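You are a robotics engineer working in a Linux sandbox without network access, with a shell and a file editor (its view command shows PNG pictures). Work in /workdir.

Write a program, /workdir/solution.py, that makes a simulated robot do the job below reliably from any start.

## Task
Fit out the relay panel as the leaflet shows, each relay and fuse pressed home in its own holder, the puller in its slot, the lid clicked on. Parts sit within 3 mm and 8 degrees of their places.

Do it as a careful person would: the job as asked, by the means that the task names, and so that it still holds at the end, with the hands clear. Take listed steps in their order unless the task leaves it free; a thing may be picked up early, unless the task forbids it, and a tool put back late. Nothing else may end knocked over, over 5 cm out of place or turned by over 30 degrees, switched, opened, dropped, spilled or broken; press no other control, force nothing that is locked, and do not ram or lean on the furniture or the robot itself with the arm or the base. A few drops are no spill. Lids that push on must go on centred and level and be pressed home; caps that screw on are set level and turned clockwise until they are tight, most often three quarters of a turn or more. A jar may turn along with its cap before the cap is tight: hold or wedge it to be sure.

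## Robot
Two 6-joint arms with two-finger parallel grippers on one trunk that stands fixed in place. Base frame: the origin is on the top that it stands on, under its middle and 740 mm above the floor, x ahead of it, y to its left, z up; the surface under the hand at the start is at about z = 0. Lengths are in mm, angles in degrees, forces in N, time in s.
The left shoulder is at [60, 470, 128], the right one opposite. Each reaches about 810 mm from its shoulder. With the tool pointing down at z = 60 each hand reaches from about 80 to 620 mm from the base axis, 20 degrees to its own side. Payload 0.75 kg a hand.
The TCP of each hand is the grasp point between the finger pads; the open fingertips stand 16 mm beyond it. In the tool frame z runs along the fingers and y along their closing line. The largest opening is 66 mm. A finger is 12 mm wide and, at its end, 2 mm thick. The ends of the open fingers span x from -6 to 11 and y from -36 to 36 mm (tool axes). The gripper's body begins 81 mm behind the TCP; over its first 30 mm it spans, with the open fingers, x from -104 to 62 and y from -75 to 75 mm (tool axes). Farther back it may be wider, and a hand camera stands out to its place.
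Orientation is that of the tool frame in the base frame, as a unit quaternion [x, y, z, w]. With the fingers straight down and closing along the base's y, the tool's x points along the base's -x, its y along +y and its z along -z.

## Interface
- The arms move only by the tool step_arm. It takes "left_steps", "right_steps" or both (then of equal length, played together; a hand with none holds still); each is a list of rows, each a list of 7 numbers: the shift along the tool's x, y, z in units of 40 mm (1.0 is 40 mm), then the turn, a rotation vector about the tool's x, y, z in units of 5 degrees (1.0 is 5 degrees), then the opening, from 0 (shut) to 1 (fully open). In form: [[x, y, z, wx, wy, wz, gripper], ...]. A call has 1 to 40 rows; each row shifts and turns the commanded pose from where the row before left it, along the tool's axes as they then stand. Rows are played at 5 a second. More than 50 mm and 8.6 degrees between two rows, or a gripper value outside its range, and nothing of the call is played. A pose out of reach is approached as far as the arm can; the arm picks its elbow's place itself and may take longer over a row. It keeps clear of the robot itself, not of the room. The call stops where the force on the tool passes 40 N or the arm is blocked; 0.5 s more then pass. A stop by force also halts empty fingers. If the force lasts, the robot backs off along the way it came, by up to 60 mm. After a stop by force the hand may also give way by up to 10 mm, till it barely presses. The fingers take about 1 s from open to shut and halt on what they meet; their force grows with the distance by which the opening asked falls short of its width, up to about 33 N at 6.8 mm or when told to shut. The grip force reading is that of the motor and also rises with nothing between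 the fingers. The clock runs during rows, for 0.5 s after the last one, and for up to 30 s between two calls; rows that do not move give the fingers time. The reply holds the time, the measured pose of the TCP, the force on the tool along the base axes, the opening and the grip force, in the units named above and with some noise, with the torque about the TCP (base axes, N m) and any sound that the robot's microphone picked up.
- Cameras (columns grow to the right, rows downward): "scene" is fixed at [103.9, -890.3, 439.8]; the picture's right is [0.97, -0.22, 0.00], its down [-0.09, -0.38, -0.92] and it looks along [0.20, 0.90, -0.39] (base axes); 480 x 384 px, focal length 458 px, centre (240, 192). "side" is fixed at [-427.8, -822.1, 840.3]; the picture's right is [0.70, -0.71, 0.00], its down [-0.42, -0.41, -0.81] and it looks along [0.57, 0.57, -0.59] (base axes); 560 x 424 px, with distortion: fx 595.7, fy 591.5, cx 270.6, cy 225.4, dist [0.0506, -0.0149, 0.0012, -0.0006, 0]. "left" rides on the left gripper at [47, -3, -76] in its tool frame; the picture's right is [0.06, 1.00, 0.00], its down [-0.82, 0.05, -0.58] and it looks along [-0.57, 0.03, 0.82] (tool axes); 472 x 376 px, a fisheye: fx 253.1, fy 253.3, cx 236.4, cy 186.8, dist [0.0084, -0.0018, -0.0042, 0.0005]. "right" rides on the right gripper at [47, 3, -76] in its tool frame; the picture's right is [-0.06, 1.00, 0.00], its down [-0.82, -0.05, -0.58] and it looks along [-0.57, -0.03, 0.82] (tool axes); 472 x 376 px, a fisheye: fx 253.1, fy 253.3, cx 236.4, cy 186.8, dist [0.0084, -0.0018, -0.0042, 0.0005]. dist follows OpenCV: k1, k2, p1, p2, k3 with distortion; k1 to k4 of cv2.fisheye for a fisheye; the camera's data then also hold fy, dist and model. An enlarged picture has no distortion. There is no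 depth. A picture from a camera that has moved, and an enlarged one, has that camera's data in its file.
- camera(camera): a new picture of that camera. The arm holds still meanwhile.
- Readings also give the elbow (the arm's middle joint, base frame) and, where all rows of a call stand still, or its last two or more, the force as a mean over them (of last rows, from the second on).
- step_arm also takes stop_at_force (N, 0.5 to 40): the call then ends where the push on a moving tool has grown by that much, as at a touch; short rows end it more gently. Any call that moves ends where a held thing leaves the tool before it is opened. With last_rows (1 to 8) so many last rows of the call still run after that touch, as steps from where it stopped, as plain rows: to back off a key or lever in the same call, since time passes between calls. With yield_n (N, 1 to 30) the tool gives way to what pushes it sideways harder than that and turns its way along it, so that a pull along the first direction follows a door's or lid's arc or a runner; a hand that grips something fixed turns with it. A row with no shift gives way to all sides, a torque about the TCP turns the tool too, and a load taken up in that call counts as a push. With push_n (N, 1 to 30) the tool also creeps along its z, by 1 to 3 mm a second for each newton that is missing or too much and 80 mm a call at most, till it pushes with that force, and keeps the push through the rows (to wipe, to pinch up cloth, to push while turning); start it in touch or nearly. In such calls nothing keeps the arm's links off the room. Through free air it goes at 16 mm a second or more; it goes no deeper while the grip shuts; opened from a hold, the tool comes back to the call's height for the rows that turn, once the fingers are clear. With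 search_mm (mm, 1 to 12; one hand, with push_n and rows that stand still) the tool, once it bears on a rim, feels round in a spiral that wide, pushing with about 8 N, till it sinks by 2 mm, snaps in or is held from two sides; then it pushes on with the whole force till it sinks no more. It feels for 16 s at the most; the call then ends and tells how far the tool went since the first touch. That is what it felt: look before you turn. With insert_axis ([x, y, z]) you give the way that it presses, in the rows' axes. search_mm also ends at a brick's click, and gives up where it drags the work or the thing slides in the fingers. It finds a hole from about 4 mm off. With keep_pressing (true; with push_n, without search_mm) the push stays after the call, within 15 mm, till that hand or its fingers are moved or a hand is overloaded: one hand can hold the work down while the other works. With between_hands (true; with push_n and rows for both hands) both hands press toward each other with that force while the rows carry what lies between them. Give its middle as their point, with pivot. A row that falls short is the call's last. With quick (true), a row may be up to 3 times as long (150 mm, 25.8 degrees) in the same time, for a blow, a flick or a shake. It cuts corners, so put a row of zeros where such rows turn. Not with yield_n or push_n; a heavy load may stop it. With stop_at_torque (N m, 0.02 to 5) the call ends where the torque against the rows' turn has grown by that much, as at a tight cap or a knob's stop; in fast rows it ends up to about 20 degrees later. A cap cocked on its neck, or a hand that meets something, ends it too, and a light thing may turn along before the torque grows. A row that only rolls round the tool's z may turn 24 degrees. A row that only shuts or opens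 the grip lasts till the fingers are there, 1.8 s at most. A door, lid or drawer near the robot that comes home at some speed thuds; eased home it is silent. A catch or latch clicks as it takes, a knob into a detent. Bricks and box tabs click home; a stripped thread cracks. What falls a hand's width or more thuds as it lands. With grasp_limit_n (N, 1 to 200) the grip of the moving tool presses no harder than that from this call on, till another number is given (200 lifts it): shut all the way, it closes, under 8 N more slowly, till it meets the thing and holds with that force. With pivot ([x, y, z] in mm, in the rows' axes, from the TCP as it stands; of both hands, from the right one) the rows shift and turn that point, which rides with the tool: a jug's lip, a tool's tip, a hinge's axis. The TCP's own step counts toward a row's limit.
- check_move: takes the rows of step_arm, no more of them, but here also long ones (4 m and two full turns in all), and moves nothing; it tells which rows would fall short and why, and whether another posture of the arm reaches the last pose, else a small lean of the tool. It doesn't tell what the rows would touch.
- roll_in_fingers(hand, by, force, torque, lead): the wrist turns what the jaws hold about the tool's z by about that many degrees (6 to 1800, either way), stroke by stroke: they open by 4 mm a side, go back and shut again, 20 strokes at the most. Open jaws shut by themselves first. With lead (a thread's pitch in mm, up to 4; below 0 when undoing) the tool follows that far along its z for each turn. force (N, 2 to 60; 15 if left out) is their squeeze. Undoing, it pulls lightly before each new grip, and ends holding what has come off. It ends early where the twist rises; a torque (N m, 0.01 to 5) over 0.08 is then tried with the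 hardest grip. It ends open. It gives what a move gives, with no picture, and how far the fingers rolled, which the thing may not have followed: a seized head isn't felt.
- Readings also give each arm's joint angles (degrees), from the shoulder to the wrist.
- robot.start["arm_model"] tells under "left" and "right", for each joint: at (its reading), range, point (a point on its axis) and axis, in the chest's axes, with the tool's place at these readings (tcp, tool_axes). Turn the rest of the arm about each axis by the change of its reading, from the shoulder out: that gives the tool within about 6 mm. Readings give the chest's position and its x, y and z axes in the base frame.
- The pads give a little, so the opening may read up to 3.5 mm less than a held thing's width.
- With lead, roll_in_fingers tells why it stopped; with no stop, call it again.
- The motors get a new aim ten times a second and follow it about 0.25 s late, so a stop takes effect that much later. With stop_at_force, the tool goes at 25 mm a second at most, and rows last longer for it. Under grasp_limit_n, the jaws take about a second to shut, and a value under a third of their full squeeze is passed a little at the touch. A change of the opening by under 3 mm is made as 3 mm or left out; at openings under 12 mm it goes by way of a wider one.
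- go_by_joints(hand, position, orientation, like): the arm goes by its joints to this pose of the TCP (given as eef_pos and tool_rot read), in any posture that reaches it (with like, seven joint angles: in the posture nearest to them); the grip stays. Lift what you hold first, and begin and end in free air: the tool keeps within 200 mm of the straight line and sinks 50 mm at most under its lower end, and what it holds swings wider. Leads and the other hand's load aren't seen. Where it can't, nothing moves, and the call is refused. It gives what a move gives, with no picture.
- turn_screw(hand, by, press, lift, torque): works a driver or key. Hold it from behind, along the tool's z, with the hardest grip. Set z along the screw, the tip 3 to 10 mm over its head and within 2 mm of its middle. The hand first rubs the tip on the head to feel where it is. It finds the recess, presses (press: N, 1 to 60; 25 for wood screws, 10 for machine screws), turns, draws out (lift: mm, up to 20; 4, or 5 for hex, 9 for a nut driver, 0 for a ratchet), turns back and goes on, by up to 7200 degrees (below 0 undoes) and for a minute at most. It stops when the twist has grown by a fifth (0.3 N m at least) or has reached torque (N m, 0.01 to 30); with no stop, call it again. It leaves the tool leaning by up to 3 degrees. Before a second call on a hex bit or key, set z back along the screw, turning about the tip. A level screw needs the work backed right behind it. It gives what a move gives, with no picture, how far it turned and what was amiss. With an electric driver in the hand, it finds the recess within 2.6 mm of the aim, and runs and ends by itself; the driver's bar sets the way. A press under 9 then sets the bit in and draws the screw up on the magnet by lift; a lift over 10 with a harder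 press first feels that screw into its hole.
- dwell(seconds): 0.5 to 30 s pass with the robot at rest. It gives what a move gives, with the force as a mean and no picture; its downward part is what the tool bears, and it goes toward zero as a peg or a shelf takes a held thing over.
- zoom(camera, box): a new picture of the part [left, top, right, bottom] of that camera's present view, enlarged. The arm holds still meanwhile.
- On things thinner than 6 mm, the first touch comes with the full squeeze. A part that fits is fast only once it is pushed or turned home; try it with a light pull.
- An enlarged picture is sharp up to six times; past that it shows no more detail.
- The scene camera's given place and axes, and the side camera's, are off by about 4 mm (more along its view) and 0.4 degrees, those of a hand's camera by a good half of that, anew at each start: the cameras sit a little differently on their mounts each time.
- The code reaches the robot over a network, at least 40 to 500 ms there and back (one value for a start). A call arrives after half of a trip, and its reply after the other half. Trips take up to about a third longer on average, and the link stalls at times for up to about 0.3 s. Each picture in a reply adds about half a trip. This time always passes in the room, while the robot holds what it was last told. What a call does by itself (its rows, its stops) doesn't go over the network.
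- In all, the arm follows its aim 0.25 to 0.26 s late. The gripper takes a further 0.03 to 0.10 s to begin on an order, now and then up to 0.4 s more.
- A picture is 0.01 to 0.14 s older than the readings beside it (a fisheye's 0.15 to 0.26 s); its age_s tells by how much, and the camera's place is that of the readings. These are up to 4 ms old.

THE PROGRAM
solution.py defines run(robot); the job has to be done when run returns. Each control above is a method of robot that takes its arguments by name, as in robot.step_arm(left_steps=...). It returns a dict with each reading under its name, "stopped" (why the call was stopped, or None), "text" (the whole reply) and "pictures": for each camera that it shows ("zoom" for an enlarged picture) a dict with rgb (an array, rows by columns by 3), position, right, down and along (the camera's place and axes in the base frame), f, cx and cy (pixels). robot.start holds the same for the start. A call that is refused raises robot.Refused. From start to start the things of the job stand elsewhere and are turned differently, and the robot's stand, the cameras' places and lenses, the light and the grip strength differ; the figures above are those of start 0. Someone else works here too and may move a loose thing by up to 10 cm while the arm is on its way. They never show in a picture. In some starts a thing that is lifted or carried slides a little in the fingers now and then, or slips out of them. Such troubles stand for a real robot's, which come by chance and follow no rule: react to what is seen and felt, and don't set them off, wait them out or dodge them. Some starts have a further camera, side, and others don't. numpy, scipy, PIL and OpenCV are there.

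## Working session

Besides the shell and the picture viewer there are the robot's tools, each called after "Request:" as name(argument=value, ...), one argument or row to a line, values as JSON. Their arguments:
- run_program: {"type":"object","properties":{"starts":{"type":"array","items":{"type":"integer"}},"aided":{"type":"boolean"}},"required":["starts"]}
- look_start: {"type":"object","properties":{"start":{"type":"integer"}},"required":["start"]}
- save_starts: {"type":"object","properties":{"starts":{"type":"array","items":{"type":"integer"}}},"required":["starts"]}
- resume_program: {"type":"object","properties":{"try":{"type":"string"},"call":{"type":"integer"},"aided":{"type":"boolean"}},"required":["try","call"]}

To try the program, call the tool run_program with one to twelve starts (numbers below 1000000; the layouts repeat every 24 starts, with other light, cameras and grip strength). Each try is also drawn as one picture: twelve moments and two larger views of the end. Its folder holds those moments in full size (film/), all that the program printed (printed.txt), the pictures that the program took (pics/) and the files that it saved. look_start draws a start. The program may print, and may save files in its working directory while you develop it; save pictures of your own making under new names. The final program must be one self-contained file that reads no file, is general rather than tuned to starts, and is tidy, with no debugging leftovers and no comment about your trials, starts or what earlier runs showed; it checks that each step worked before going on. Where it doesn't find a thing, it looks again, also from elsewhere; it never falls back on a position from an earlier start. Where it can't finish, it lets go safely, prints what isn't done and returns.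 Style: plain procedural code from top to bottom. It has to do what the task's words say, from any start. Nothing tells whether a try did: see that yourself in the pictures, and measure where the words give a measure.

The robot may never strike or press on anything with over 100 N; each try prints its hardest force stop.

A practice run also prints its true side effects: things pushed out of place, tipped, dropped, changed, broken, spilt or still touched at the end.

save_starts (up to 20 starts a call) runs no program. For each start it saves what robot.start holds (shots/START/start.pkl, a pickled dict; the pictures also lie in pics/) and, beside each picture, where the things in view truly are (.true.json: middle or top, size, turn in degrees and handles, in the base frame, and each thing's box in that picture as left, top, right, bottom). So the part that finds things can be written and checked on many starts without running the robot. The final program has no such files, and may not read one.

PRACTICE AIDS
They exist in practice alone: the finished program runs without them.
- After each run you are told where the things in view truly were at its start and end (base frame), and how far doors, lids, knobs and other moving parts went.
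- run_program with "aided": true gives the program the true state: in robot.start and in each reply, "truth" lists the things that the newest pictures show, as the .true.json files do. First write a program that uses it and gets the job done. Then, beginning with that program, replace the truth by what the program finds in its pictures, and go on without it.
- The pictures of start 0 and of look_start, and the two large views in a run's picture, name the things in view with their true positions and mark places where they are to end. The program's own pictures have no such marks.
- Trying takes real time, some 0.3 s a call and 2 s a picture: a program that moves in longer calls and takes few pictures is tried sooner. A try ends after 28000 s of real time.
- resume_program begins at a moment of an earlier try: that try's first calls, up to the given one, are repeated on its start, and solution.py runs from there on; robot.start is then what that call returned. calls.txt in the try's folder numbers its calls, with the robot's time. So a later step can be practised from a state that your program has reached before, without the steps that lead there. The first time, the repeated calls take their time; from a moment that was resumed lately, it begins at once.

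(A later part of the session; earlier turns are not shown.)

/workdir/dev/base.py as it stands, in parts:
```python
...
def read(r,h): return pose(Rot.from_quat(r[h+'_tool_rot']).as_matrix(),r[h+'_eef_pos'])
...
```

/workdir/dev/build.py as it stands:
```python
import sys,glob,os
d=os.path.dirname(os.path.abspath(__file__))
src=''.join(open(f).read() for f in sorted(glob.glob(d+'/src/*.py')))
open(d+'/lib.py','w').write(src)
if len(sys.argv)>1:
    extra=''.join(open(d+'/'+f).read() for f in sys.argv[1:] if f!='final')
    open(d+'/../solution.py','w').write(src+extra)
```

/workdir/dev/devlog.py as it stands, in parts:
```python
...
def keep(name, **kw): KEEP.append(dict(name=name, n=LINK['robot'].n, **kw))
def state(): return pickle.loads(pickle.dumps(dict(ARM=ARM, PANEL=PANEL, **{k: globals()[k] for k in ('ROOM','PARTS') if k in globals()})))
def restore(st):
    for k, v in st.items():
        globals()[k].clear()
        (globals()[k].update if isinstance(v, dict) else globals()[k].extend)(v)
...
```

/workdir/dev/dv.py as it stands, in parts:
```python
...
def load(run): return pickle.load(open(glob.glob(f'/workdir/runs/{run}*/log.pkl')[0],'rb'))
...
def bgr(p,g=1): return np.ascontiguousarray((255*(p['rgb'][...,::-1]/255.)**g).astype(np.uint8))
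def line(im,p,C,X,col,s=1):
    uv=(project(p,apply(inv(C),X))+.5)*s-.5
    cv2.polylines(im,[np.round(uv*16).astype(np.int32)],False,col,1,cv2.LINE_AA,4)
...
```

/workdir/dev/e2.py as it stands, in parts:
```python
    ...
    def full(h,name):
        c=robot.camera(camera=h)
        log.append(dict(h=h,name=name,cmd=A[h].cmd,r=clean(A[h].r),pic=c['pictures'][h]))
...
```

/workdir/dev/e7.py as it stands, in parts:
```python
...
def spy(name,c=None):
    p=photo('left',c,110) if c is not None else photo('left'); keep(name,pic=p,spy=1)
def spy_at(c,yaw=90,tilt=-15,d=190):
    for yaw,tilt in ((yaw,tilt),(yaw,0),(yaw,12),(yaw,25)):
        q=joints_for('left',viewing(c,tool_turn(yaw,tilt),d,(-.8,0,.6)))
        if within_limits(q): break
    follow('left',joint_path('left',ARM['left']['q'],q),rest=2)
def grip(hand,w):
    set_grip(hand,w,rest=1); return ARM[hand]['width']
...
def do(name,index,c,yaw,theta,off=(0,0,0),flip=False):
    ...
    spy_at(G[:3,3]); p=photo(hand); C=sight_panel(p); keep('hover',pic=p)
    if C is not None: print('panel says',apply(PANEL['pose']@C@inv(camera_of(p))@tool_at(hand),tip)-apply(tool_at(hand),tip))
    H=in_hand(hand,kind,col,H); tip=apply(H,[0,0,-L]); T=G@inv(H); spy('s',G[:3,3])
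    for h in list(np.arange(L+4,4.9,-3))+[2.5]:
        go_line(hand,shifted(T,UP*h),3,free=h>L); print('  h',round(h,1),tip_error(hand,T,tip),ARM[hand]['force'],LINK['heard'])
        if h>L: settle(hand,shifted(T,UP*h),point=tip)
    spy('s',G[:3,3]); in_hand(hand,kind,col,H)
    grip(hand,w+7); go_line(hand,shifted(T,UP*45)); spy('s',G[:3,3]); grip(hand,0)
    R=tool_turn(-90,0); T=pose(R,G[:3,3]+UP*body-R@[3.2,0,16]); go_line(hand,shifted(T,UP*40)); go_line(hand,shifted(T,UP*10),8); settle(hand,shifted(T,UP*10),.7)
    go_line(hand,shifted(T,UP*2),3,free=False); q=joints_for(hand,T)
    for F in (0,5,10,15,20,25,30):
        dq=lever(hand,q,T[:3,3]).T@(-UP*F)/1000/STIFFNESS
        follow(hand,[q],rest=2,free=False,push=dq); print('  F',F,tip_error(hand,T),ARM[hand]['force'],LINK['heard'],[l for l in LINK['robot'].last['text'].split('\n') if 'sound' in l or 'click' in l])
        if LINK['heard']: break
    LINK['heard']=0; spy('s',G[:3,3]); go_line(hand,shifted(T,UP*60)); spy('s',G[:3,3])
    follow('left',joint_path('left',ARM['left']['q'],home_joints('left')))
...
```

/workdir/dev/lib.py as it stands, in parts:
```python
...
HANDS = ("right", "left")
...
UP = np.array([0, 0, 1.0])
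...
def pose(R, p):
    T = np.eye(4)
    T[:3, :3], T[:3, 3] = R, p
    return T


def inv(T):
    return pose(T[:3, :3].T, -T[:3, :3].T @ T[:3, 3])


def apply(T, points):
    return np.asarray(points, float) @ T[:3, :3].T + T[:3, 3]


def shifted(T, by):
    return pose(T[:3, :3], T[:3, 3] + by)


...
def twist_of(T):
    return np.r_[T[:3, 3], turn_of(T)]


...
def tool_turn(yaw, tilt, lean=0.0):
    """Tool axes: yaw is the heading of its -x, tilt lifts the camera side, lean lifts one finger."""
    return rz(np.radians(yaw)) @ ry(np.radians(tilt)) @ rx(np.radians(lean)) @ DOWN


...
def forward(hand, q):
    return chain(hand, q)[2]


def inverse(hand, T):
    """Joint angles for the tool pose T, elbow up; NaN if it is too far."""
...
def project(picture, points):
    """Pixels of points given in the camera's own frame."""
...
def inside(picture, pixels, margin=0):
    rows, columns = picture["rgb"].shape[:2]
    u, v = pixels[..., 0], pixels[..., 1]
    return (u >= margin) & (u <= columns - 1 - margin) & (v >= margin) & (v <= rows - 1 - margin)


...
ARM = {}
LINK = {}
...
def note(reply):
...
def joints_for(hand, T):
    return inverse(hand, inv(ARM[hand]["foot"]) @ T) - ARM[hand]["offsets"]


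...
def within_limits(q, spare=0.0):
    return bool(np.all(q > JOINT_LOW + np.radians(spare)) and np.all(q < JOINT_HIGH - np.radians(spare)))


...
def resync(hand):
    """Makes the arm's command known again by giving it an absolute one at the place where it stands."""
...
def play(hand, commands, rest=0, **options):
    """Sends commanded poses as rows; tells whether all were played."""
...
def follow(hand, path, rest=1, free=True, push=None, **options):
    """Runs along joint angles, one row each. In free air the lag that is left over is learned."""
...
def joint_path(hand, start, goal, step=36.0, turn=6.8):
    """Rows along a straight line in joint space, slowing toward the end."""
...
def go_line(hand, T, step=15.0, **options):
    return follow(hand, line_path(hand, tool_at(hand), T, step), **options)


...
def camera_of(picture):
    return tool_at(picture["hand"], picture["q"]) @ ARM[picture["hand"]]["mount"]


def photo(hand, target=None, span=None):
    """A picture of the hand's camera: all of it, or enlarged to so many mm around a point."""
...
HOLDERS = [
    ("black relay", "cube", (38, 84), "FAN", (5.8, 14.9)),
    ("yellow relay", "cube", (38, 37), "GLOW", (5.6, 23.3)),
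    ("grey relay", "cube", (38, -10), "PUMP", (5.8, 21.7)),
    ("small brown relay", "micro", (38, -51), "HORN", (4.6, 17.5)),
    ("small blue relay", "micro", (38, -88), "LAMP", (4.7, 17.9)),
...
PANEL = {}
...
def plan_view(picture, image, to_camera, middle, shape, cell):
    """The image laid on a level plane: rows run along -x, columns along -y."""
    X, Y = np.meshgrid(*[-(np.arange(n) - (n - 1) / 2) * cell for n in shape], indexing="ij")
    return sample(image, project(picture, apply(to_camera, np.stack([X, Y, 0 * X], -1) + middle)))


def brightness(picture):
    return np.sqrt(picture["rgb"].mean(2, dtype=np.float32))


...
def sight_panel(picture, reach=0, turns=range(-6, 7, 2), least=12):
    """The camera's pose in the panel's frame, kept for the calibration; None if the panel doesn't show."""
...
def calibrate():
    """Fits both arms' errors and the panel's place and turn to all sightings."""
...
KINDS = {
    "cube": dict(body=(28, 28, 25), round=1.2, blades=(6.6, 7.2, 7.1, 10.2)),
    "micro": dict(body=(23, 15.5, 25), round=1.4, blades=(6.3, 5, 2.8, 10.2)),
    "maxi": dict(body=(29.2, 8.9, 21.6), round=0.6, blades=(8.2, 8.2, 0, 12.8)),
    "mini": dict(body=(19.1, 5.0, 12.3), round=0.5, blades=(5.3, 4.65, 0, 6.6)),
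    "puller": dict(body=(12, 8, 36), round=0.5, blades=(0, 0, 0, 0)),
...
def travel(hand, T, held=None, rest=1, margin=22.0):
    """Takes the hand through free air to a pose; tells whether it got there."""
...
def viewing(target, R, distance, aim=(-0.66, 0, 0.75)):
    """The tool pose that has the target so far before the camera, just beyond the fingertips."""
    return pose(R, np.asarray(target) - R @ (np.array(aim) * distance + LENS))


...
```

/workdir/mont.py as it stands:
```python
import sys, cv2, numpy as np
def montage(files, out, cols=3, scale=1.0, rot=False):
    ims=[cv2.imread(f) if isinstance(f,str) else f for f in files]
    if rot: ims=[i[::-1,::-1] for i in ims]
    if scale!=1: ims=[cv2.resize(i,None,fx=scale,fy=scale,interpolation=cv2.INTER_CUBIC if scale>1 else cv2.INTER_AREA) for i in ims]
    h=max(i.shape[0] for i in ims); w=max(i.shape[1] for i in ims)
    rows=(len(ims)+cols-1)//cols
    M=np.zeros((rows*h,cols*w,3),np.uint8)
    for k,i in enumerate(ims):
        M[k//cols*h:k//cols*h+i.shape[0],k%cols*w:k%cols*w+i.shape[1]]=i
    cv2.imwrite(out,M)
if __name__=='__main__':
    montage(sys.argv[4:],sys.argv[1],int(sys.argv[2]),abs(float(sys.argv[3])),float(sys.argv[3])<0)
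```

View /tmp/a.png

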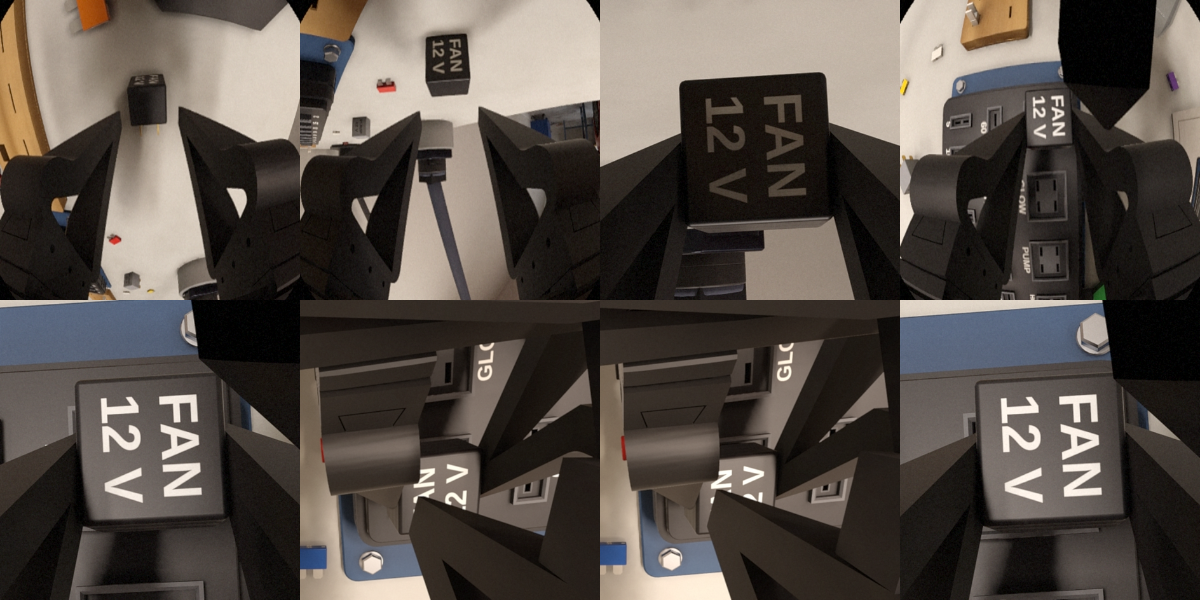

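```bash
cd /workdir/dev && python3 - <<'E'
s=open('e7.py').read()
a=s.index('def spy_at'); b=s.index('def grip(')
s=s[:a]+'''def spy_at(c):
    q=joints_for('left',viewing(c,tool_turn(-90,-22),310,(-.64,0,.77))); assert within_limits(q),np.degrees(q)
    follow('left',joint_path('left',ARM['left']['q'],q),rest=2)
'''+s[b:]
s=s.replace("R=tool_turn(-90,0); T=pose(R,G[:3,3]+UP*body-R@[3.2,0,16])","R=tool_turn(-90,20 if kind=='cube' else 0); T=pose(R,G[:3,3]+UP*body-R@[-1.8 if kind=='cube' else 3.2,0,16])")
s=s.replace("go_line(hand,shifted(T,UP*40)); go_line(hand,shifted(T,UP*10),8)","go_line(hand,shifted(T,UP*30)); go_line(hand,shifted(T,UP*10),8)").replace("go_line(hand,shifted(T,UP*60))","go_line(hand,shifted(T,UP*35))")
s=s.replace("photo('left',c,110)","photo('left',c+UP*15,90)")
open('e7.py','w').write(s)
E
python3 build.py devlog.py e7.py; cd /workdir; python3 -c "import solution"
```

```text
(no output)
```

Request:
resume_program(
  try="012_start0",
  call=136,
)

```text
start 0: the program ran to its end; ended at 528 s after 193 calls; force stops 1, the hardest at 40 N; side effects: none; picture: runs/014_start0/film.png
truly, at the start (base frame, mm): fuse puller middle [253.0, 169.0, 22.0], turned -90.0 degrees; black relay middle [113.0, -308.0, 14.0], turned 94.0 degrees; yellow relay middle [329.0, -166.0, 20.0], turned -77.0 degrees; grey relay middle [150.0, 24.0, 14.0], turned 129.0 degrees; small brown relay middle [443.0, -183.0, 8.0], turned -4.0 degrees; small blue relay middle [378.0, -448.0, 8.0], turned -29.0 degrees; large blue fuse middle [412.0, -346.0, 4.0], turned -99.0 degrees; large orange fuse middle [163.0, -374.0, 4.0], turned -78.0 degrees; large red fuse middle [375.0, -227.0, 4.0], turned 143.0 degrees; large green fuse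 middle [399.0, -100.0, 4.0], turned -52.0 degrees; small orange fuse middle [279.0, 383.0, 3.0], turned -108.0 degrees; small red fuse middle [122.0, 339.0, 3.0], turned -132.0 degrees; small blue fuse middle [420.0, 13.0, 3.0], turned 62.0 degrees; small yellow fuse middle [107.0, 131.0, 3.0], turned 59.0 degrees; small red fuse middle [172.0, -122.0, 3.0], turned -139.0 degrees; small green fuse middle [454.0, -97.0, 3.0], turned 70.0 degrees
truly, at the end (base frame, mm): fuse puller middle [253.0, 169.0, 22.0], turned -90.0 degrees; black relay middle [333.0, 50.0, 47.0], turned -91.0 degrees; yellow relay middle [329.0, -166.0, 20.0], turned -77.0 degrees; grey relay middle [150.0, 24.0, 14.0], turned 129.0 degrees; small brown relay middle [443.0, -183.0, 8.0], turned -4.0 degrees; small blue relay middle [378.0, -448.0, 8.0], turned -29.0 degrees; large blue fuse middle [412.0, -346.0, 4.0], turned -99.0 degrees; large orange fuse middle [163.0, -374.0, 4.0], turned -78.0 degrees; large red fuse middle [375.0, -227.0, 4.0], turned 143.0 degrees; large green fuse middle [399.0, -100.0, 4.0], turned -52.0 degrees; small orange fuse middle [279.0, 383.0, 3.0], turned -108.0 degrees; small red fuse middle [122.0, 339.0, 3.0], turned -132.0 degrees; small blue fuse middle [420.0, 13.0, 3.0], turned 62.0 degrees; small yellow fuse middle [107.0, 131.0, 3.0], turned 59.0 degrees; small red fuse middle [288.0, 133.0, 3.0], turned 104.0 degrees; small green fuse middle [454.0, -97.0, 3.0], turned 70.0 degrees
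  F 10 [-1.3  -2.63 -9.22] [ 2.25  3.14 12.59] 0 []
  F 15 [-1.19 -2.69 -9.2 ] [ 1.32  1.71 15.33] 0 []
  F 20 [-1.07 -2.76 -9.19] [ 2.55  4.44 21.21] 0 []
  F 25 [-1.07 -2.76 -9.19] [-0.46 -2.14 23.05] 0 []
  F 30 [-0.97 -2.86 -9.19] [ 2.74  6.4  31.99] 0 []
look maxi [ 164.54 -375.78    4.46] -167.88907564696467 False [0.63 0.66 0.6  0.96] 0.2774289504204348
  settle 6 [ 3.42  4.12 49.96] [ 3.23  3.5  49.15]
pick False [ 3.31  3.71 61.24] [-0.1  0.5  1.6] width 0.0 [ 2.64  3.03 61.09]
put [ 1.88 -0.38 -2.11] [-0.5  1.2  2.6]
staged [ 171.94 -200.82    2.36] -39.97579045549359
look maxi [ 173.27 -204.31    4.45] 107.23421534442343 False [0.04 0.01 0.04 0.  ] 0.0018628415203511273
LIMIT [ 81.44  29.25  99.66 -20.07 102.21 158.21]
Traceback (most recent call last):
  File "solution.py", line 964, in run
    try: main(p)
         ~~~~^^^
  File "solution.py", line 1056, in main
    do('large orange fuse',6,(163,-374,4),0,52)
    ~~^^^^^^^^^^^^^^^^^^^^^^^^^^^^^^^^^^^^^^^^^
  File "solution.py", line 1028, in do
    H=pick(hand,kind,P,tool_turn(heading(P)+180,-theta),np.array([3.2,0,12.5]),{'mini':7.5,'maxi':14.5,'micro':17,'cube':17}[kind])
  File "solution.py", line 999, in pick
    grip(hand,w+10); ok=travel0(hand,shifted(T,UP*(t+25))); go_line(hand,shifted(T,UP*(t+4)),8); settle(hand,shifted(T,UP*(t+4)),.7)
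                        ~~~~~~~^^^^^^^^^^^^^^^^^^^^^^^^^^^
  File "solution.py", line 1008, in travel0
    if not within_limits(q): print('LIMIT',np.degrees(q)); raise RuntimeError
                                                           ^^^^^^^^^^^^^^^^^^
RuntimeError
Traceback (most recent call last):
  File "solution.py", line 964, in run
    try: main(p)
         ~~~~^^^
  File "solution.py", line 1056, in main
    do('large orange fuse',6,(163,-374,4),0,52)
    ~~^^^^^^^^^^^^^^^^^^^^^^^^^^^^^^^^^^^^^^^^^
  File "solution.py", line 1028, in do
    H=pick(hand,kind,P,tool_turn(heading(P)+180,-theta),np.array([3.2,0,12.5]),{'mini':7.5,'maxi':14.5,'micro':17,'cube':17}[kind])
  File "solution.py", line 999, in pick
    grip(hand,w+10); ok=travel0(hand,shifted(T,UP*(t+25))); go_line(hand,shifted(T,UP*(t+4)),8); settle(hand,shifted(T,UP*(t+4)),.7)
                        ~~~~~~~^^^^^^^^^^^^^^^^^^^^^^^^^^^
  File "solution.py", line 1008, in travel0
    if not within_limits(q): print('LIMIT',np.degrees(q)); raise RuntimeError
                                                           ^^^^^^^^^^^^^^^^^^
RuntimeError

calls 193 clock 527.9 real 512 cpu 4
```

```bash
cd /workdir/dev && sed -n '10,52p' ../runs/014_start0/printed.txt | cut -c1-130; python3 - <<'E'
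from dv import *
D=load('014_start0')
for l in D['log']:
    t=l['r'].get('text','').split('clock')[0].strip()
    if l['name']=='step_arm' and t: print(l['n'],t[:200])
K=[k for k in D['keep'] if 'pic' in k and k['name']!='prepick']
ims=[cv2.resize(bgr(k['pic'],.7),(260,260),interpolation=cv2.INTER_AREA) for k in K][:18]
ims+=[ims[0]*0]*(18-len(ims))
cv2.imwrite('/tmp/a.png',np.vstack([np.hstack(ims[i:i+6]) for i in(0,6,12)]))
print([k['name'] for k in K])
E
```

```text
  settle 6 [ 0.76  0.57 -0.52] [ 0.74 -1.52 -1.57]
in hand [-1.94 -0.04 -0.2  -0.11  2.58  0.31] [0.67 0.   0.   0.69]
  h 14.2 [ 0.75 -0.24 15.08] [-2.3 -3.7 -1.1] 0
  settle 6 [ 0.75 -0.24  0.88] [-0.8   0.43  0.7 ]
  h 11.2 [-0.5  -0.99 11.07] [0.  1.2 1.3] 0
  settle 2 [-0.5  -0.99 -0.13] [-0.03 -0.05 -0.07]
  h 8.2 [1.28 0.73 7.42] [-0.1  0.1  2.1] 0
  h 5.2 [1.53 1.75 7.39] [-0.3 -1.2  4. ] 0
  h 2.5 [1.7  2.29 7.38] [-1.4 -2.   6. ] 0
in hand [-0.09  0.73  0.31  1.57 -0.12  0.97] [0.58 0.   0.   0.36]
  settle 6 [0.95 0.64 1.42] [0.87 1.08 0.16]
  F 0 [-0.5   3.82  9.47] [0.07 1.54 7.85] 0 []
  F 5 [-0.4   2.93  8.97] [ 0.75  1.73 14.9 ] 0 []
  F 10 [-0.31  1.77  8.71] [-0.55  0.16 19.68] 0 []
  F 15 [-0.37  1.52  8.66] [ 1.43  2.86 25.48] 0 []
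  F 20 [-0.37  1.32  8.56] [ 3.76  6.15 30.94] 0 []
  F 25 [-0.44  1.53  8.58] [ 1.72  4.29 35.43] 0 []
  F 30 [-1.71  1.31  8.85] [ 2.16  4.25 37.43] 0 []
look mini [ 177.58 -119.74    2.62] 130.55716403124012 False [0.74 0.34 0.59 0.95] 0.2832750932046093
  settle 1 [-0.21 -0.57  0.18] [-0.21 -0.57  0.18]
pick True [ 0.88 -0.83 -0.11] [-0.5  0.6  2. ] width 17.9 [ 0.97 -0.83 -0.41]
put [-1.08  1.32  0.22] [ 0.5 -0.6  5.1]
staged [ 168.91 -198.68    2.71] -39.92732588564308
look mini [ 168.58 -197.52    2.64] -39.779351939997234 False [0.68 0.54 0.58 0.96] 0.28512872067567985
  settle 6 [-2.38  1.92  1.37] [-0.32 -1.13 -0.01]
pick True [ 0.67 -0.39  0.19] [ 2.5 -0.7  5.7] width 17.9 [ 0.33 -0.87  0.11]
in hand [-0.    0.   -0.    0.87  0.01  0.04] [0.79 0.63 0.   0.77]
  settle 3 [-1.81  1.54  1.23] [-0.17  0.08 -0.96]
panel says [ 0.1   0.36 -0.1 ]
in hand [ 0.01  0.81  0.07  4.98 -0.07 -0.26] [0.55 0.62 0.   0.82]
  h 10.6 [-0.17  0.3  10.6 ] [ 2.3  5.1 -1. ] 0
  settle 1 [-0.17  0.3   0.  ] [-0.17  0.3   0.  ]
  h 7.6 [0.02 0.05 8.76] [ 1.7 -0.3  0.3] 0
  settle 3 [0.02 0.05 1.16] [-0.08  0.14  0.72]
  h 2.5 [-0.23  1.46  8.38] [-1.7 -5.2  8.4] 0
in hand [-0.01  0.12  0.03  1.31  0.11  0.3 ] [0.5  0.62 0.   0.82]
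  settle 4 [1.26 0.7  1.44] [-0.6  -0.07  1.78]
  F 0 [-0.01  0.89 -2.22] [0.74 1.18 1.85] 0 []
  F 5 [-1.32 -2.56 -9.24] [1.16 1.69 4.33] 0 []
  F 10 [-1.3  -2.63 -9.22] [ 2.25  3.14 12.59] 0 []
  F 15 [-1.19 -2.69 -9.2 ] [ 1.32  1.71 15.33] 0 []
  F 20 [-1.07 -2.76 -9.19] [ 2.55  4.44 21.21] 0 []
  F 25 [-1.07 -2.76 -9.19] [-0.46 -2.14 23.05] 0 []
['inhand', 'hover', 'inhand', 's', 's', 'inhand', 's', 's', 's', 'inhand', 'hover', 'inhand', 's', 's', 'inhand', 's', 's', 's']
```

View /tmp/a.png

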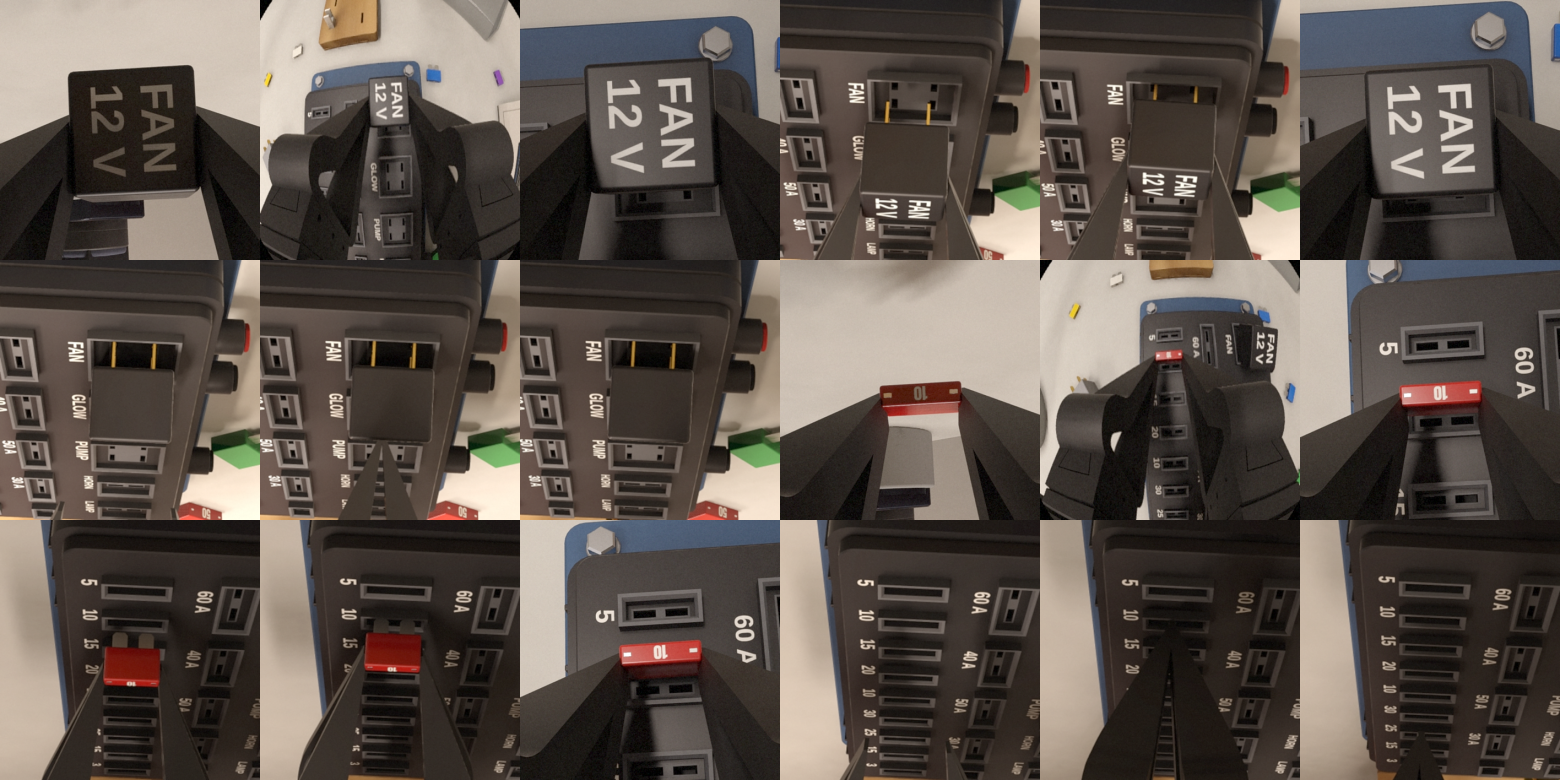

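```bash
cd /workdir/dev && cat > e8.py <<'E'
def main(robot):
    LINK.update(robot=robot,heard=0); restore(pickle.load(open('/workdir/dev/st.pkl','rb'))[0]); note(robot.start)
    for h in HANDS: resync(h)
    hand='right'; P=PANEL['pose']
    for c in ((38,-30,0),(-20,-60,0),(-30,0,0)):
        c=apply(P,c)
        for yaw,tilt in ((-90,30),(-90,-10),(0,-12),(0,35),(90,-15),(180,-15)):
            T=viewing(c,tool_turn(yaw,tilt),150)
            if travel(hand,T,rest=2,margin=10):
                w=photo(hand); C=sight_panel(w); keep('sock',pic=photo(hand,c,100),wide=w,C=C)
    rng=np.random.default_rng(0)
    for T in (pose(tool_turn(-90,38),apply(P,[-39,0,80])),pose(tool_turn(0,38),apply(P,[-4,-10,80]))):
        travel(hand,T,rest=2,margin=5); q0=inverse(hand,ARM[hand]['command']); R=[]
        def go(q,rest=1):
            play(hand,[forward(hand,q)],rest); R.append((q,ARM[hand]['q'].copy()))
        for k in range(6): go(q0)
        stair=np.r_[np.arange(1,13),np.arange(11,-13,-1),np.arange(-11,1)]*.1
        for s in stair: go(q0+np.radians(s)*np.array([1,.5,1,1,1,1]))
        for k in range(30): go(q0+np.radians(rng.normal(0,.6,6)))
        keep('stair',R=R)
    keep('state',st=state())
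E
python3 build.py devlog.py e8.py; cd /workdir; python3 -c "import solution"
```

```text
(no output)
```

Request:
resume_program(
  try="012_start0",
  call=136,
)

```text
start 0: the program ran to its end; ended at 521 s after 226 calls; force stops 0; side effects: none; picture: runs/015_start0/film.png
truly, at the start (base frame, mm): fuse puller middle [253.0, 169.0, 22.0], turned -90.0 degrees; black relay middle [113.0, -308.0, 14.0], turned 94.0 degrees; yellow relay middle [329.0, -166.0, 20.0], turned -77.0 degrees; grey relay middle [150.0, 24.0, 14.0], turned 129.0 degrees; small brown relay middle [443.0, -183.0, 8.0], turned -4.0 degrees; small blue relay middle [378.0, -448.0, 8.0], turned -29.0 degrees; large blue fuse middle [412.0, -346.0, 4.0], turned -99.0 degrees; large orange fuse middle [163.0, -374.0, 4.0], turned -78.0 degrees; large red fuse middle [375.0, -227.0, 4.0], turned 143.0 degrees; large green fuse middle [399.0, -100.0, 4.0], turned -52.0 degrees; small orange fuse middle [279.0, 383.0, 3.0], turned -108.0 degrees; small red fuse middle [122.0, 339.0, 3.0], turned -132.0 degrees; small blue fuse middle [420.0, 13.0, 3.0], turned 62.0 degrees; small yellow fuse middle [107.0, 131.0, 3.0], turned 59.0 degrees; small red fuse middle [172.0, -122.0, 3.0], turned -139.0 degrees; small green fuse middle [454.0, -97.0, 3.0], turned 70.0 degrees
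truly, at the end (base frame, mm): fuse puller middle [253.0, 169.0, 22.0], turned -90.0 degrees; black relay middle [113.0, -308.0, 14.0], turned 94.0 degrees; yellow relay middle [329.0, -166.0, 20.0], turned -77.0 degrees; grey relay middle [150.0, 24.0, 14.0], turned 129.0 degrees; small brown relay middle [443.0, -183.0, 8.0], turned -4.0 degrees; small blue relay middle [378.0, -448.0, 8.0], turned -29.0 degrees; large blue fuse middle [412.0, -346.0, 4.0], turned -99.0 degrees; large orange fuse middle [163.0, -374.0, 4.0], turned -78.0 degrees; large red fuse middle [375.0, -227.0, 4.0], turned 143.0 degrees; large green fuse middle [399.0, -100.0, 4.0], turned -52.0 degrees; small orange fuse middle [279.0, 383.0, 3.0], turned -108.0 degrees; small red fuse middle [122.0, 339.0, 3.0], turned -132.0 degrees; small blue fuse middle [420.0, 13.0, 3.0], turned 62.0 degrees; small yellow fuse middle [107.0, 131.0, 3.0], turned 59.0 degrees; small red fuse middle [172.0, -122.0, 3.0], turned -139.0 degrees; small green fuse middle [454.0, -97.0, 3.0], turned 70.0 degrees
calls 226 clock 521.1 real 424 cpu 4
```

```bash
cd /workdir/dev && python3 -c "import matplotlib" ; cat > t5.py <<'E'
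from dv import *
D=load('015_start0')
ims=[]
for k in [k for k in D['keep'] if k['name']=='stair']:
    c=np.degrees([r[0] for r in k['R']]); q=np.degrees([r[1] for r in k['R']]); print((q[:6]-q[0]).std(0)); row=[]
    for j in range(6):
        im=np.full((250,250,3),255,np.uint8); x=c[:,j]-c[0,j]; y=q[:,j]-q[6:54,j].mean()
        for g in np.arange(-1.5,1.6,.5): a=int(125+g*80); cv2.line(im,(a,0),(a,250),(225,)*3); cv2.line(im,(0,a),(250,a),(225,)*3)
        P=np.int32(np.c_[125+80*x,125-80*y]); cv2.polylines(im,[P[:54]],False,(200,0,0),1,cv2.LINE_AA)
        for i in range(54,len(P)): cv2.circle(im,tuple(int(v) for v in P[i]),2,(0,0,255) if x[i]>x[i-1] else (0,160,0),-1)
        row.append(im)
    ims.append(np.hstack(row))
cv2.imwrite('/tmp/a.png',np.vstack(ims))
E
python3 t5.py
```

```text
[0.01 0.03 0.04 0.01 0.01 0.01]
[0.03 0.02 0.03 0.02 0.04 0.04]Traceback (most recent call last):
  File "<string>", line 1, in <module>
    import matplotlib
ModuleNotFoundError: No module named 'matplotlib'
```

View /tmp/a.png

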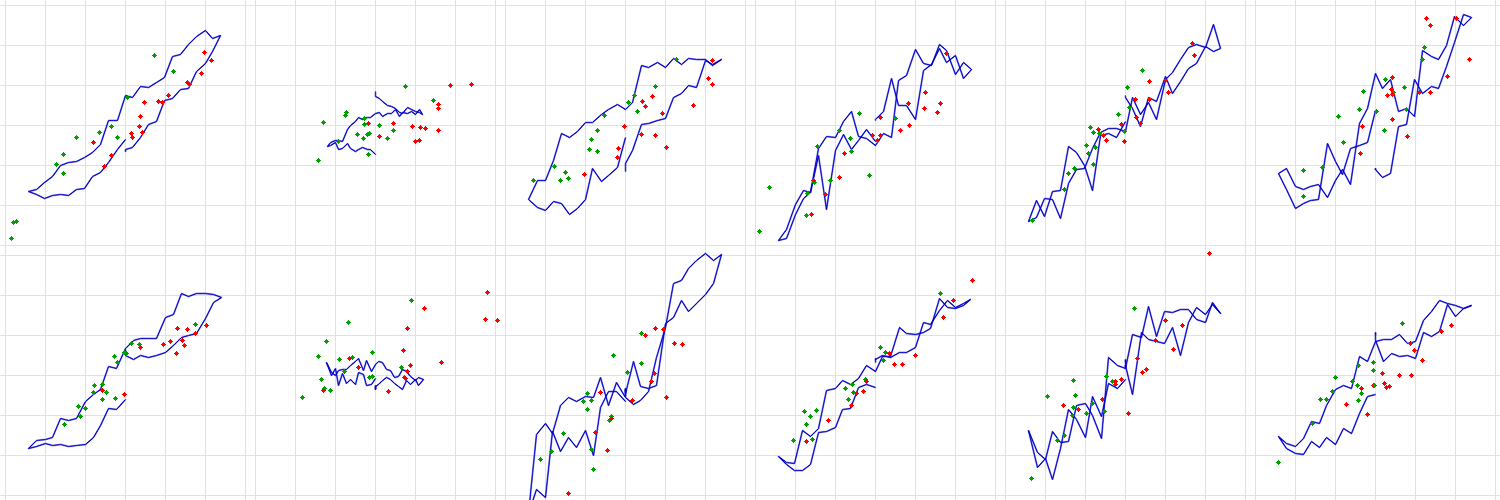

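```bash
cd /workdir/dev && cat > t5.py <<'E'
from dv import *
D=load('015_start0')
ims=[]
for k in [k for k in D['keep'] if k['name']=='stair']:
    L=[l for l in D['log'] if l['n']<=k['n']][-84:]
    c=np.degrees([r[0] for r in k['R']]); q=np.degrees([r[1] for r in k['R']]); J=np.array([np.delete(l['r']['right_joint angles'],2) for l in L]); print('q-J',(q-J).mean(0),(q-J).std(0)); row=[]
    E=np.array([twist_of(inv(forward('right',np.radians(a)))@forward('right',np.radians(b))) for a,b in zip(J,q)]); print(E.std(0))
    E=np.array([twist_of(inv(forward('right',np.radians(a)))@forward('right',np.radians(b))) for a,b in zip(c,q)]); print('vs cmd',np.diff(E[6:54],axis=0).std(0)/1.41); print(E[8:16].T)
    q=J
    for j in range(6):
        im=np.full((250,250,3),255,np.uint8); x=c[:,j]-c[0,j]; y=q[:,j]-q[6:54,j].mean()
        for g in np.arange(-1.5,1.6,.5): a=int(125+g*80); cv2.line(im,(a,0),(a,250),(225,)*3); cv2.line(im,(0,a),(250,a),(225,)*3)
        P=np.int32(np.c_[125+80*x,125-80*y]); cv2.polylines(im,[P[:54]],False,(200,0,0),1,cv2.LINE_AA)
        for i in range(54,len(P)): cv2.circle(im,tuple(int(v) for v in P[i]),2,(0,0,255) if x[i]>x[i-1] else (0,160,0),-1)
        row.append(im)
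    ims.append(np.hstack(row))
cv2.imwrite('/tmp/a.png',np.vstack(ims))
E
python3 t5.py
```

```text
q-J [ 0.   -0.09  0.07 -0.08  0.04  0.11] [0.04 0.04 0.06 0.1  0.07 0.12]
[0.28 0.3  0.22 0.06 0.05 0.06]
vs cmd [0.65 0.62 0.38 0.14 0.12 0.11]
[[-8.69 -8.02 -7.39 -6.8  -6.22 -6.45 -5.37 -6.86]
 [ 1.34  2.53  1.23  1.72  1.7   2.08  2.05  1.12]
 [ 7.99  7.29  6.98  6.6   6.11  6.    5.52  5.54]
 [ 0.57  0.33  0.44  0.32  0.31  0.35  0.21  0.36]
 [-1.38 -1.25 -1.38 -1.01 -0.95 -0.95 -0.92 -1.11]
 [ 0.28  0.12  0.18  0.41  0.34  0.37  0.17  0.41]]
q-J [-0.   -0.11  0.15 -0.04 -0.06  0.02] [0.04 0.07 0.12 0.06 0.08 0.06]
[0.27 0.23 0.29 0.06 0.06 0.06]
vs cmd [0.74 0.44 0.79 0.15 0.16 0.09]
[[-6.03 -6.57 -7.36 -6.18 -7.09 -6.81 -6.39 -6.88]
 [-0.06 -0.06 -1.48 -1.31 -0.49 -1.05 -1.52 -0.95]
 [ 6.35  5.25  7.07  6.25  6.16  5.24  4.17  4.69]
 [ 0.77  0.6   0.8   0.69  0.41  0.48  0.43  0.44]
 [ 0.57  0.33  0.62  0.75  0.41  0.54  0.54  0.3 ]
 [ 0.58  0.53  0.73  0.82  0.73  0.64  0.87  0.64]]
```

View /tmp/a.png

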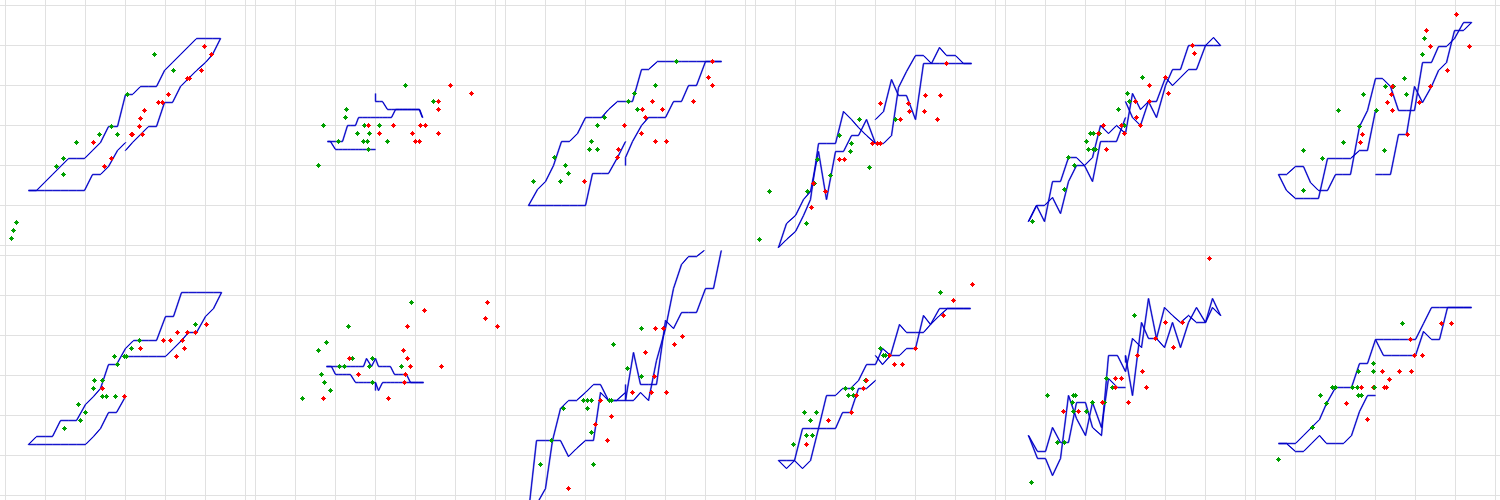

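```bash
cd /workdir/dev && cat > t5.py <<'E'
from dv import *
D=load('015_start0')
for k in [k for k in D['keep'] if k['name']=='stair']:
    L=[l for l in D['log'] if l['n']<=k['n']][-84:]
    c=np.degrees([r[0] for r in k['R']])[6:54]; q=np.degrees([r[1] for r in k['R']])[6:54]; J=np.array([np.delete(l['r']['right_joint angles'],2) for l in L])[6:54]
    s=np.r_[np.arange(1,13),np.arange(11,-13,-1),np.arange(-11,1)]; d=np.r_[[1]*12,[-1]*24,[1]*12]
    r=(q+J)/2-c
    up=np.array([r[(s==v)&(d==1)][0] for v in range(-8,9)]); dn=np.array([r[(s==v)&(d==-1)][0] for v in range(-8,9)])
    print('band',(dn-up).mean(0)/2,'std',up.std(0),'corr',np.array([np.corrcoef(up[:,j],dn[:,j])[0,1] for j in range(6)]))
    print(np.corrcoef(np.r_[up-up.mean(0),dn-dn.mean(0)].T))
    print((up-up.mean(0))[:,[0,2,4]].T); print((dn-dn.mean(0))[:,[0,2,4]].T)
    print([l['r']['clock'] for l in L[:12]])
E
python3 t5.py; cat e5.py | head -40
```

```text
band [0.22 0.07 0.34 0.06 0.01 0.12] std [0.08 0.16 0.09 0.21 0.16 0.28] corr [ 0.3   0.07  0.07 -0.16  0.07 -0.32]
[[ 1.   -0.11  0.   -0.47  0.07  0.63]
 [-0.11  1.    0.51  0.23  0.06 -0.42]
 [ 0.    0.51  1.    0.17 -0.45 -0.3 ]
 [-0.47  0.23  0.17  1.   -0.08 -0.72]
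 [ 0.07  0.06 -0.45 -0.08  1.    0.21]
 [ 0.63 -0.42 -0.3  -0.72  0.21  1.  ]]
[[ 0.21  0.1   0.05 -0.05  0.03 -0.05 -0.04  0.04  0.06 -0.09 -0.08 -0.05 -0.13  0.05 -0.04  0.02 -0.03]
 [ 0.13 -0.04 -0.1  -0.15  0.15 -0.04 -0.1  -0.05  0.14 -0.04  0.12  0.07 -0.   -0.09  0.04 -0.04  0.01]
 [ 0.04  0.37  0.23  0.   -0.35  0.14  0.05 -0.07  0.08  0.06 -0.21  0.02 -0.1   0.1  -0.15 -0.13 -0.09]]
[[ 0.1   0.07 -0.02 -0.1  -0.12 -0.12  0.03 -0.07  0.18  0.08  0.09 -0.02 -0.08 -0.05  0.03 -0.01  0.  ]
 [ 0.28  0.16  0.14  0.2   0.1   0.05  0.03  0.01 -0.12 -0.18  0.16  0.05  0.02 -0.1  -0.15 -0.29 -0.35]
 [-0.36 -0.04  0.05 -0.05  0.03  0.23  0.1   0.05 -0.11  0.25 -0.06 -0.03 -0.34  0.01  0.05  0.04  0.16]]
[349.9, 350.9, 352.0, 353.0, 354.0, 355.0, 355.9, 356.9, 358.0, 358.9, 359.9, 360.9]
band [0.21 0.09 0.12 0.1  0.08 0.19] std [0.14 0.27 0.22 0.1  0.22 0.15] corr [ 0.29  0.97  0.39 -0.14  0.17  0.05]
[[ 1.   -0.13 -0.07 -0.05  0.2   0.71]
 [-0.13  1.   -0.16  0.12 -0.03  0.2 ]
 [-0.07 -0.16  1.   -0.2  -0.56 -0.23]
 [-0.05  0.12 -0.2   1.    0.27  0.41]
 [ 0.2  -0.03 -0.56  0.27  1.    0.24]
 [ 0.71  0.2  -0.23  0.41  0.24  1.  ]]
[[ 0.15  0.03 -0.06 -0.16 -0.16 -0.14 -0.03 -0.13 -0.08  0.32  0.25  0.14  0.05 -0.03 -0.04 -0.04 -0.07]
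 [ 0.07 -0.04 -0.15 -0.1  -0.35  0.15  0.1  -0.   -0.12  0.29 -0.17 -0.28 -0.37  0.32  0.21  0.31  0.15]
 [-0.14  0.4   0.09 -0.22  0.14 -0.24  0.17 -0.02 -0.06 -0.3   0.43  0.19  0.08 -0.09  0.06 -0.36 -0.1 ]]
[[ 0.05 -0.06 -0.16 -0.05 -0.06 -0.07  0.12  0.01  0.13  0.13  0.04 -0.05 -0.15  0.03 -0.05  0.13  0.01]
 [ 0.32  0.32  0.2   0.18  0.12  0.15 -0.22 -0.19 -0.38 -0.52 -0.55 -0.64 -0.28  0.01  0.43  0.5   0.53]
 [-0.17 -0.26  0.11  0.02 -0.3  -0.59  0.31  0.16 -0.06  0.26  0.09  0.48 -0.06  0.2   0.04 -0.09 -0.14]]
[438.0, 439.0, 440.0, 441.0, 442.0, 443.0, 444.0, 445.0, 446.0, 447.0, 448.0, 448.9]
VIEWS=((90,20,260,30),(90,50,260,30),(90,35,180,-30),(135,30,210,30),(180,10,200,40),(20,35,190,50),(-10,10,230,50),(-90,-15,230,50),(-110,-30,280,30))
def go(hand,T,rest=2):
    q=joints_for(hand,T); assert within_limits(q),np.degrees(q)
    return follow(hand,joint_path(hand,ARM[hand]['q'],q),rest=rest)
def viewing(target,yaw,tilt,distance):
    R=tool_turn(yaw,tilt); return pose(R,np.array(target)-R@(np.array([-0.57,0,0.82])*distance+LENS))
def park(hand): go(hand,pose(tool_turn(0,0),[300,450*SIDE[hand],250]),rest=0)
def main(robot):
    wake_arms(robot); draw_panel()
    print(os.getcwd(), os.path.exists('/workdir/dev/lib.py'))
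    PANEL['pose']=pose(np.eye(3),[295,-20,PANEL_HEIGHT])
    park('left')
    first=True
    for hand in HANDS:
        s=SIDE[hand]
        for yaw,tilt,d,dy in VIEWS:
            T=viewing(apply(PANEL['pose'],[0,dy*s,0]),s*yaw,tilt,d)
            q=joints_for(hand,T)
            if not within_limits(q): print('skip',hand,yaw,np.degrees(q)); continue
            go(hand,T); p=photo(hand)
            C=sight_panel(p,120,range(-18,19,3)) if first else sight_panel(p,40)
            keep('cal',pic=p,C=C)
            if C is None: print('no panel',hand,yaw); continue
            if first:
                P=camera_of(p)@inv(C); PANEL['pose']=twist([P[0,3],P[1,3],PANEL_HEIGHT,0,0,turn_of(P)[2]]); first=False
            e=calibrate()
        print(hand,np.degrees(ARM[hand]['offsets']),ARM[hand]['mount'],e.std(0),PANEL['pose'][:3,3],turn_of(PANEL['pose']))
        park(hand)
    keep('state',st=state())
    # gripper pictures
    go('right',viewing([300,100,230],90,-35,330) )
    for yaw,g in ((0,66),(0,19),(90,19),(90,66)):
        ARM['left']['grip']=g/66
        go('left',pose(tool_turn(yaw,0),[300,100,200]),rest=4)
        keep('grip',pic=photo('right',[300,100,290],330),T=tool_at('left'),w=ARM['left']['width'])
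        keep('grip',pic=photo('right',[300,100,215],110),T=tool_at('left'),w=ARM['left']['width'])
    keep('state',st=state())
```

```bash
cd /workdir/dev && cat > t6.py <<'E'
from dv import *
D=load('015_start0'); restore([k for k in D['keep'] if k['name']=='state'][-1]['st'])
S=[k for k in D['keep'] if k['name']=='sock' and k['C'] is not None]
calibrate()
rows=[]
for idx,span,pics in ((2,40,S[:6]),(3,34,S[:6]),(14,26,S[6:]),(7,40,S[6:])):
    c=np.array([*HOLDERS[idx][2],0.]); cell=span/240; 
    pics=[k for k in pics if inside(k['pic'],project(k['pic'],apply(inv(camera_of(k['pic']))@PANEL['pose'],c)),50)][:6]
    best=[]
    for z in np.arange(-8,1,.25):
        V=[]
        for k in pics:
            p=k['pic']; v=plan_view(p,brightness(p),inv(camera_of(p))@PANEL['pose'],c+UP*z,(240,240),cell); V.append(v-cv2.GaussianBlur(v,(0,0),1.5/cell))
        w,x,y,L=KINDS[HOLDERS[idx][1]]['blades']; 
        if HOLDERS[idx][1] in('cube','maxi'): x,y,hx,hy=y,x,1.1,w/2
        else: hx,hy=w/2,1.1
        X,Y=np.meshgrid(*[-(np.arange(240)-119.5)*cell]*2,indexing='ij'); m=(abs(abs(X)-x)<hx)&(abs(abs(Y)-y)<hy)
        best.append((np.mean([v[m].mean() for v in V]),z))
    z=min(best)[1]; print(HOLDERS[idx][1],len(pics),z,[round(float(b[0]),2) for b in best[::3]])
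    row=[]
    for k in pics:
        p=k['pic']; v=plan_view(p,bgr(p,.55),inv(camera_of(p))@PANEL['pose'],c+UP*z,(240,240),cell).copy()
        for a in np.arange(-20,21,5):
            for b in np.arange(-20,21,5): cv2.circle(v,(int(120+a/cell),int(120+b/cell)),1,(0,255,0),-1)
        row.append(v)
    rows.append(np.hstack(row+[row[0]*0]*(6-len(row))))
cv2.imwrite('/tmp/a.png',np.vstack(rows))
E
python3 t6.py
```

```text
cube 6 0.0 [-0.83, -0.85, -0.82, -0.89, -1.04, -0.96, -0.87, -1.06, -1.26, -1.5, -2.33, -2.36]
micro 6 0.0 [0.02, 0.01, -0.18, -0.46, -0.51, -0.62, -0.75, -0.6, -0.64, -1.09, -1.91, -2.17]
mini 6 0.25 [-0.26, -0.28, -0.52, -0.68, -0.64, -0.77, -0.95, -0.98, -0.85, -0.99, -1.59, -2.08]
maxi 6 0.0 [0.3, 0.24, 0.13, 0.07, -0.0, -0.1, -0.23, -0.14, -0.09, -0.68, -1.46, -1.7]
```

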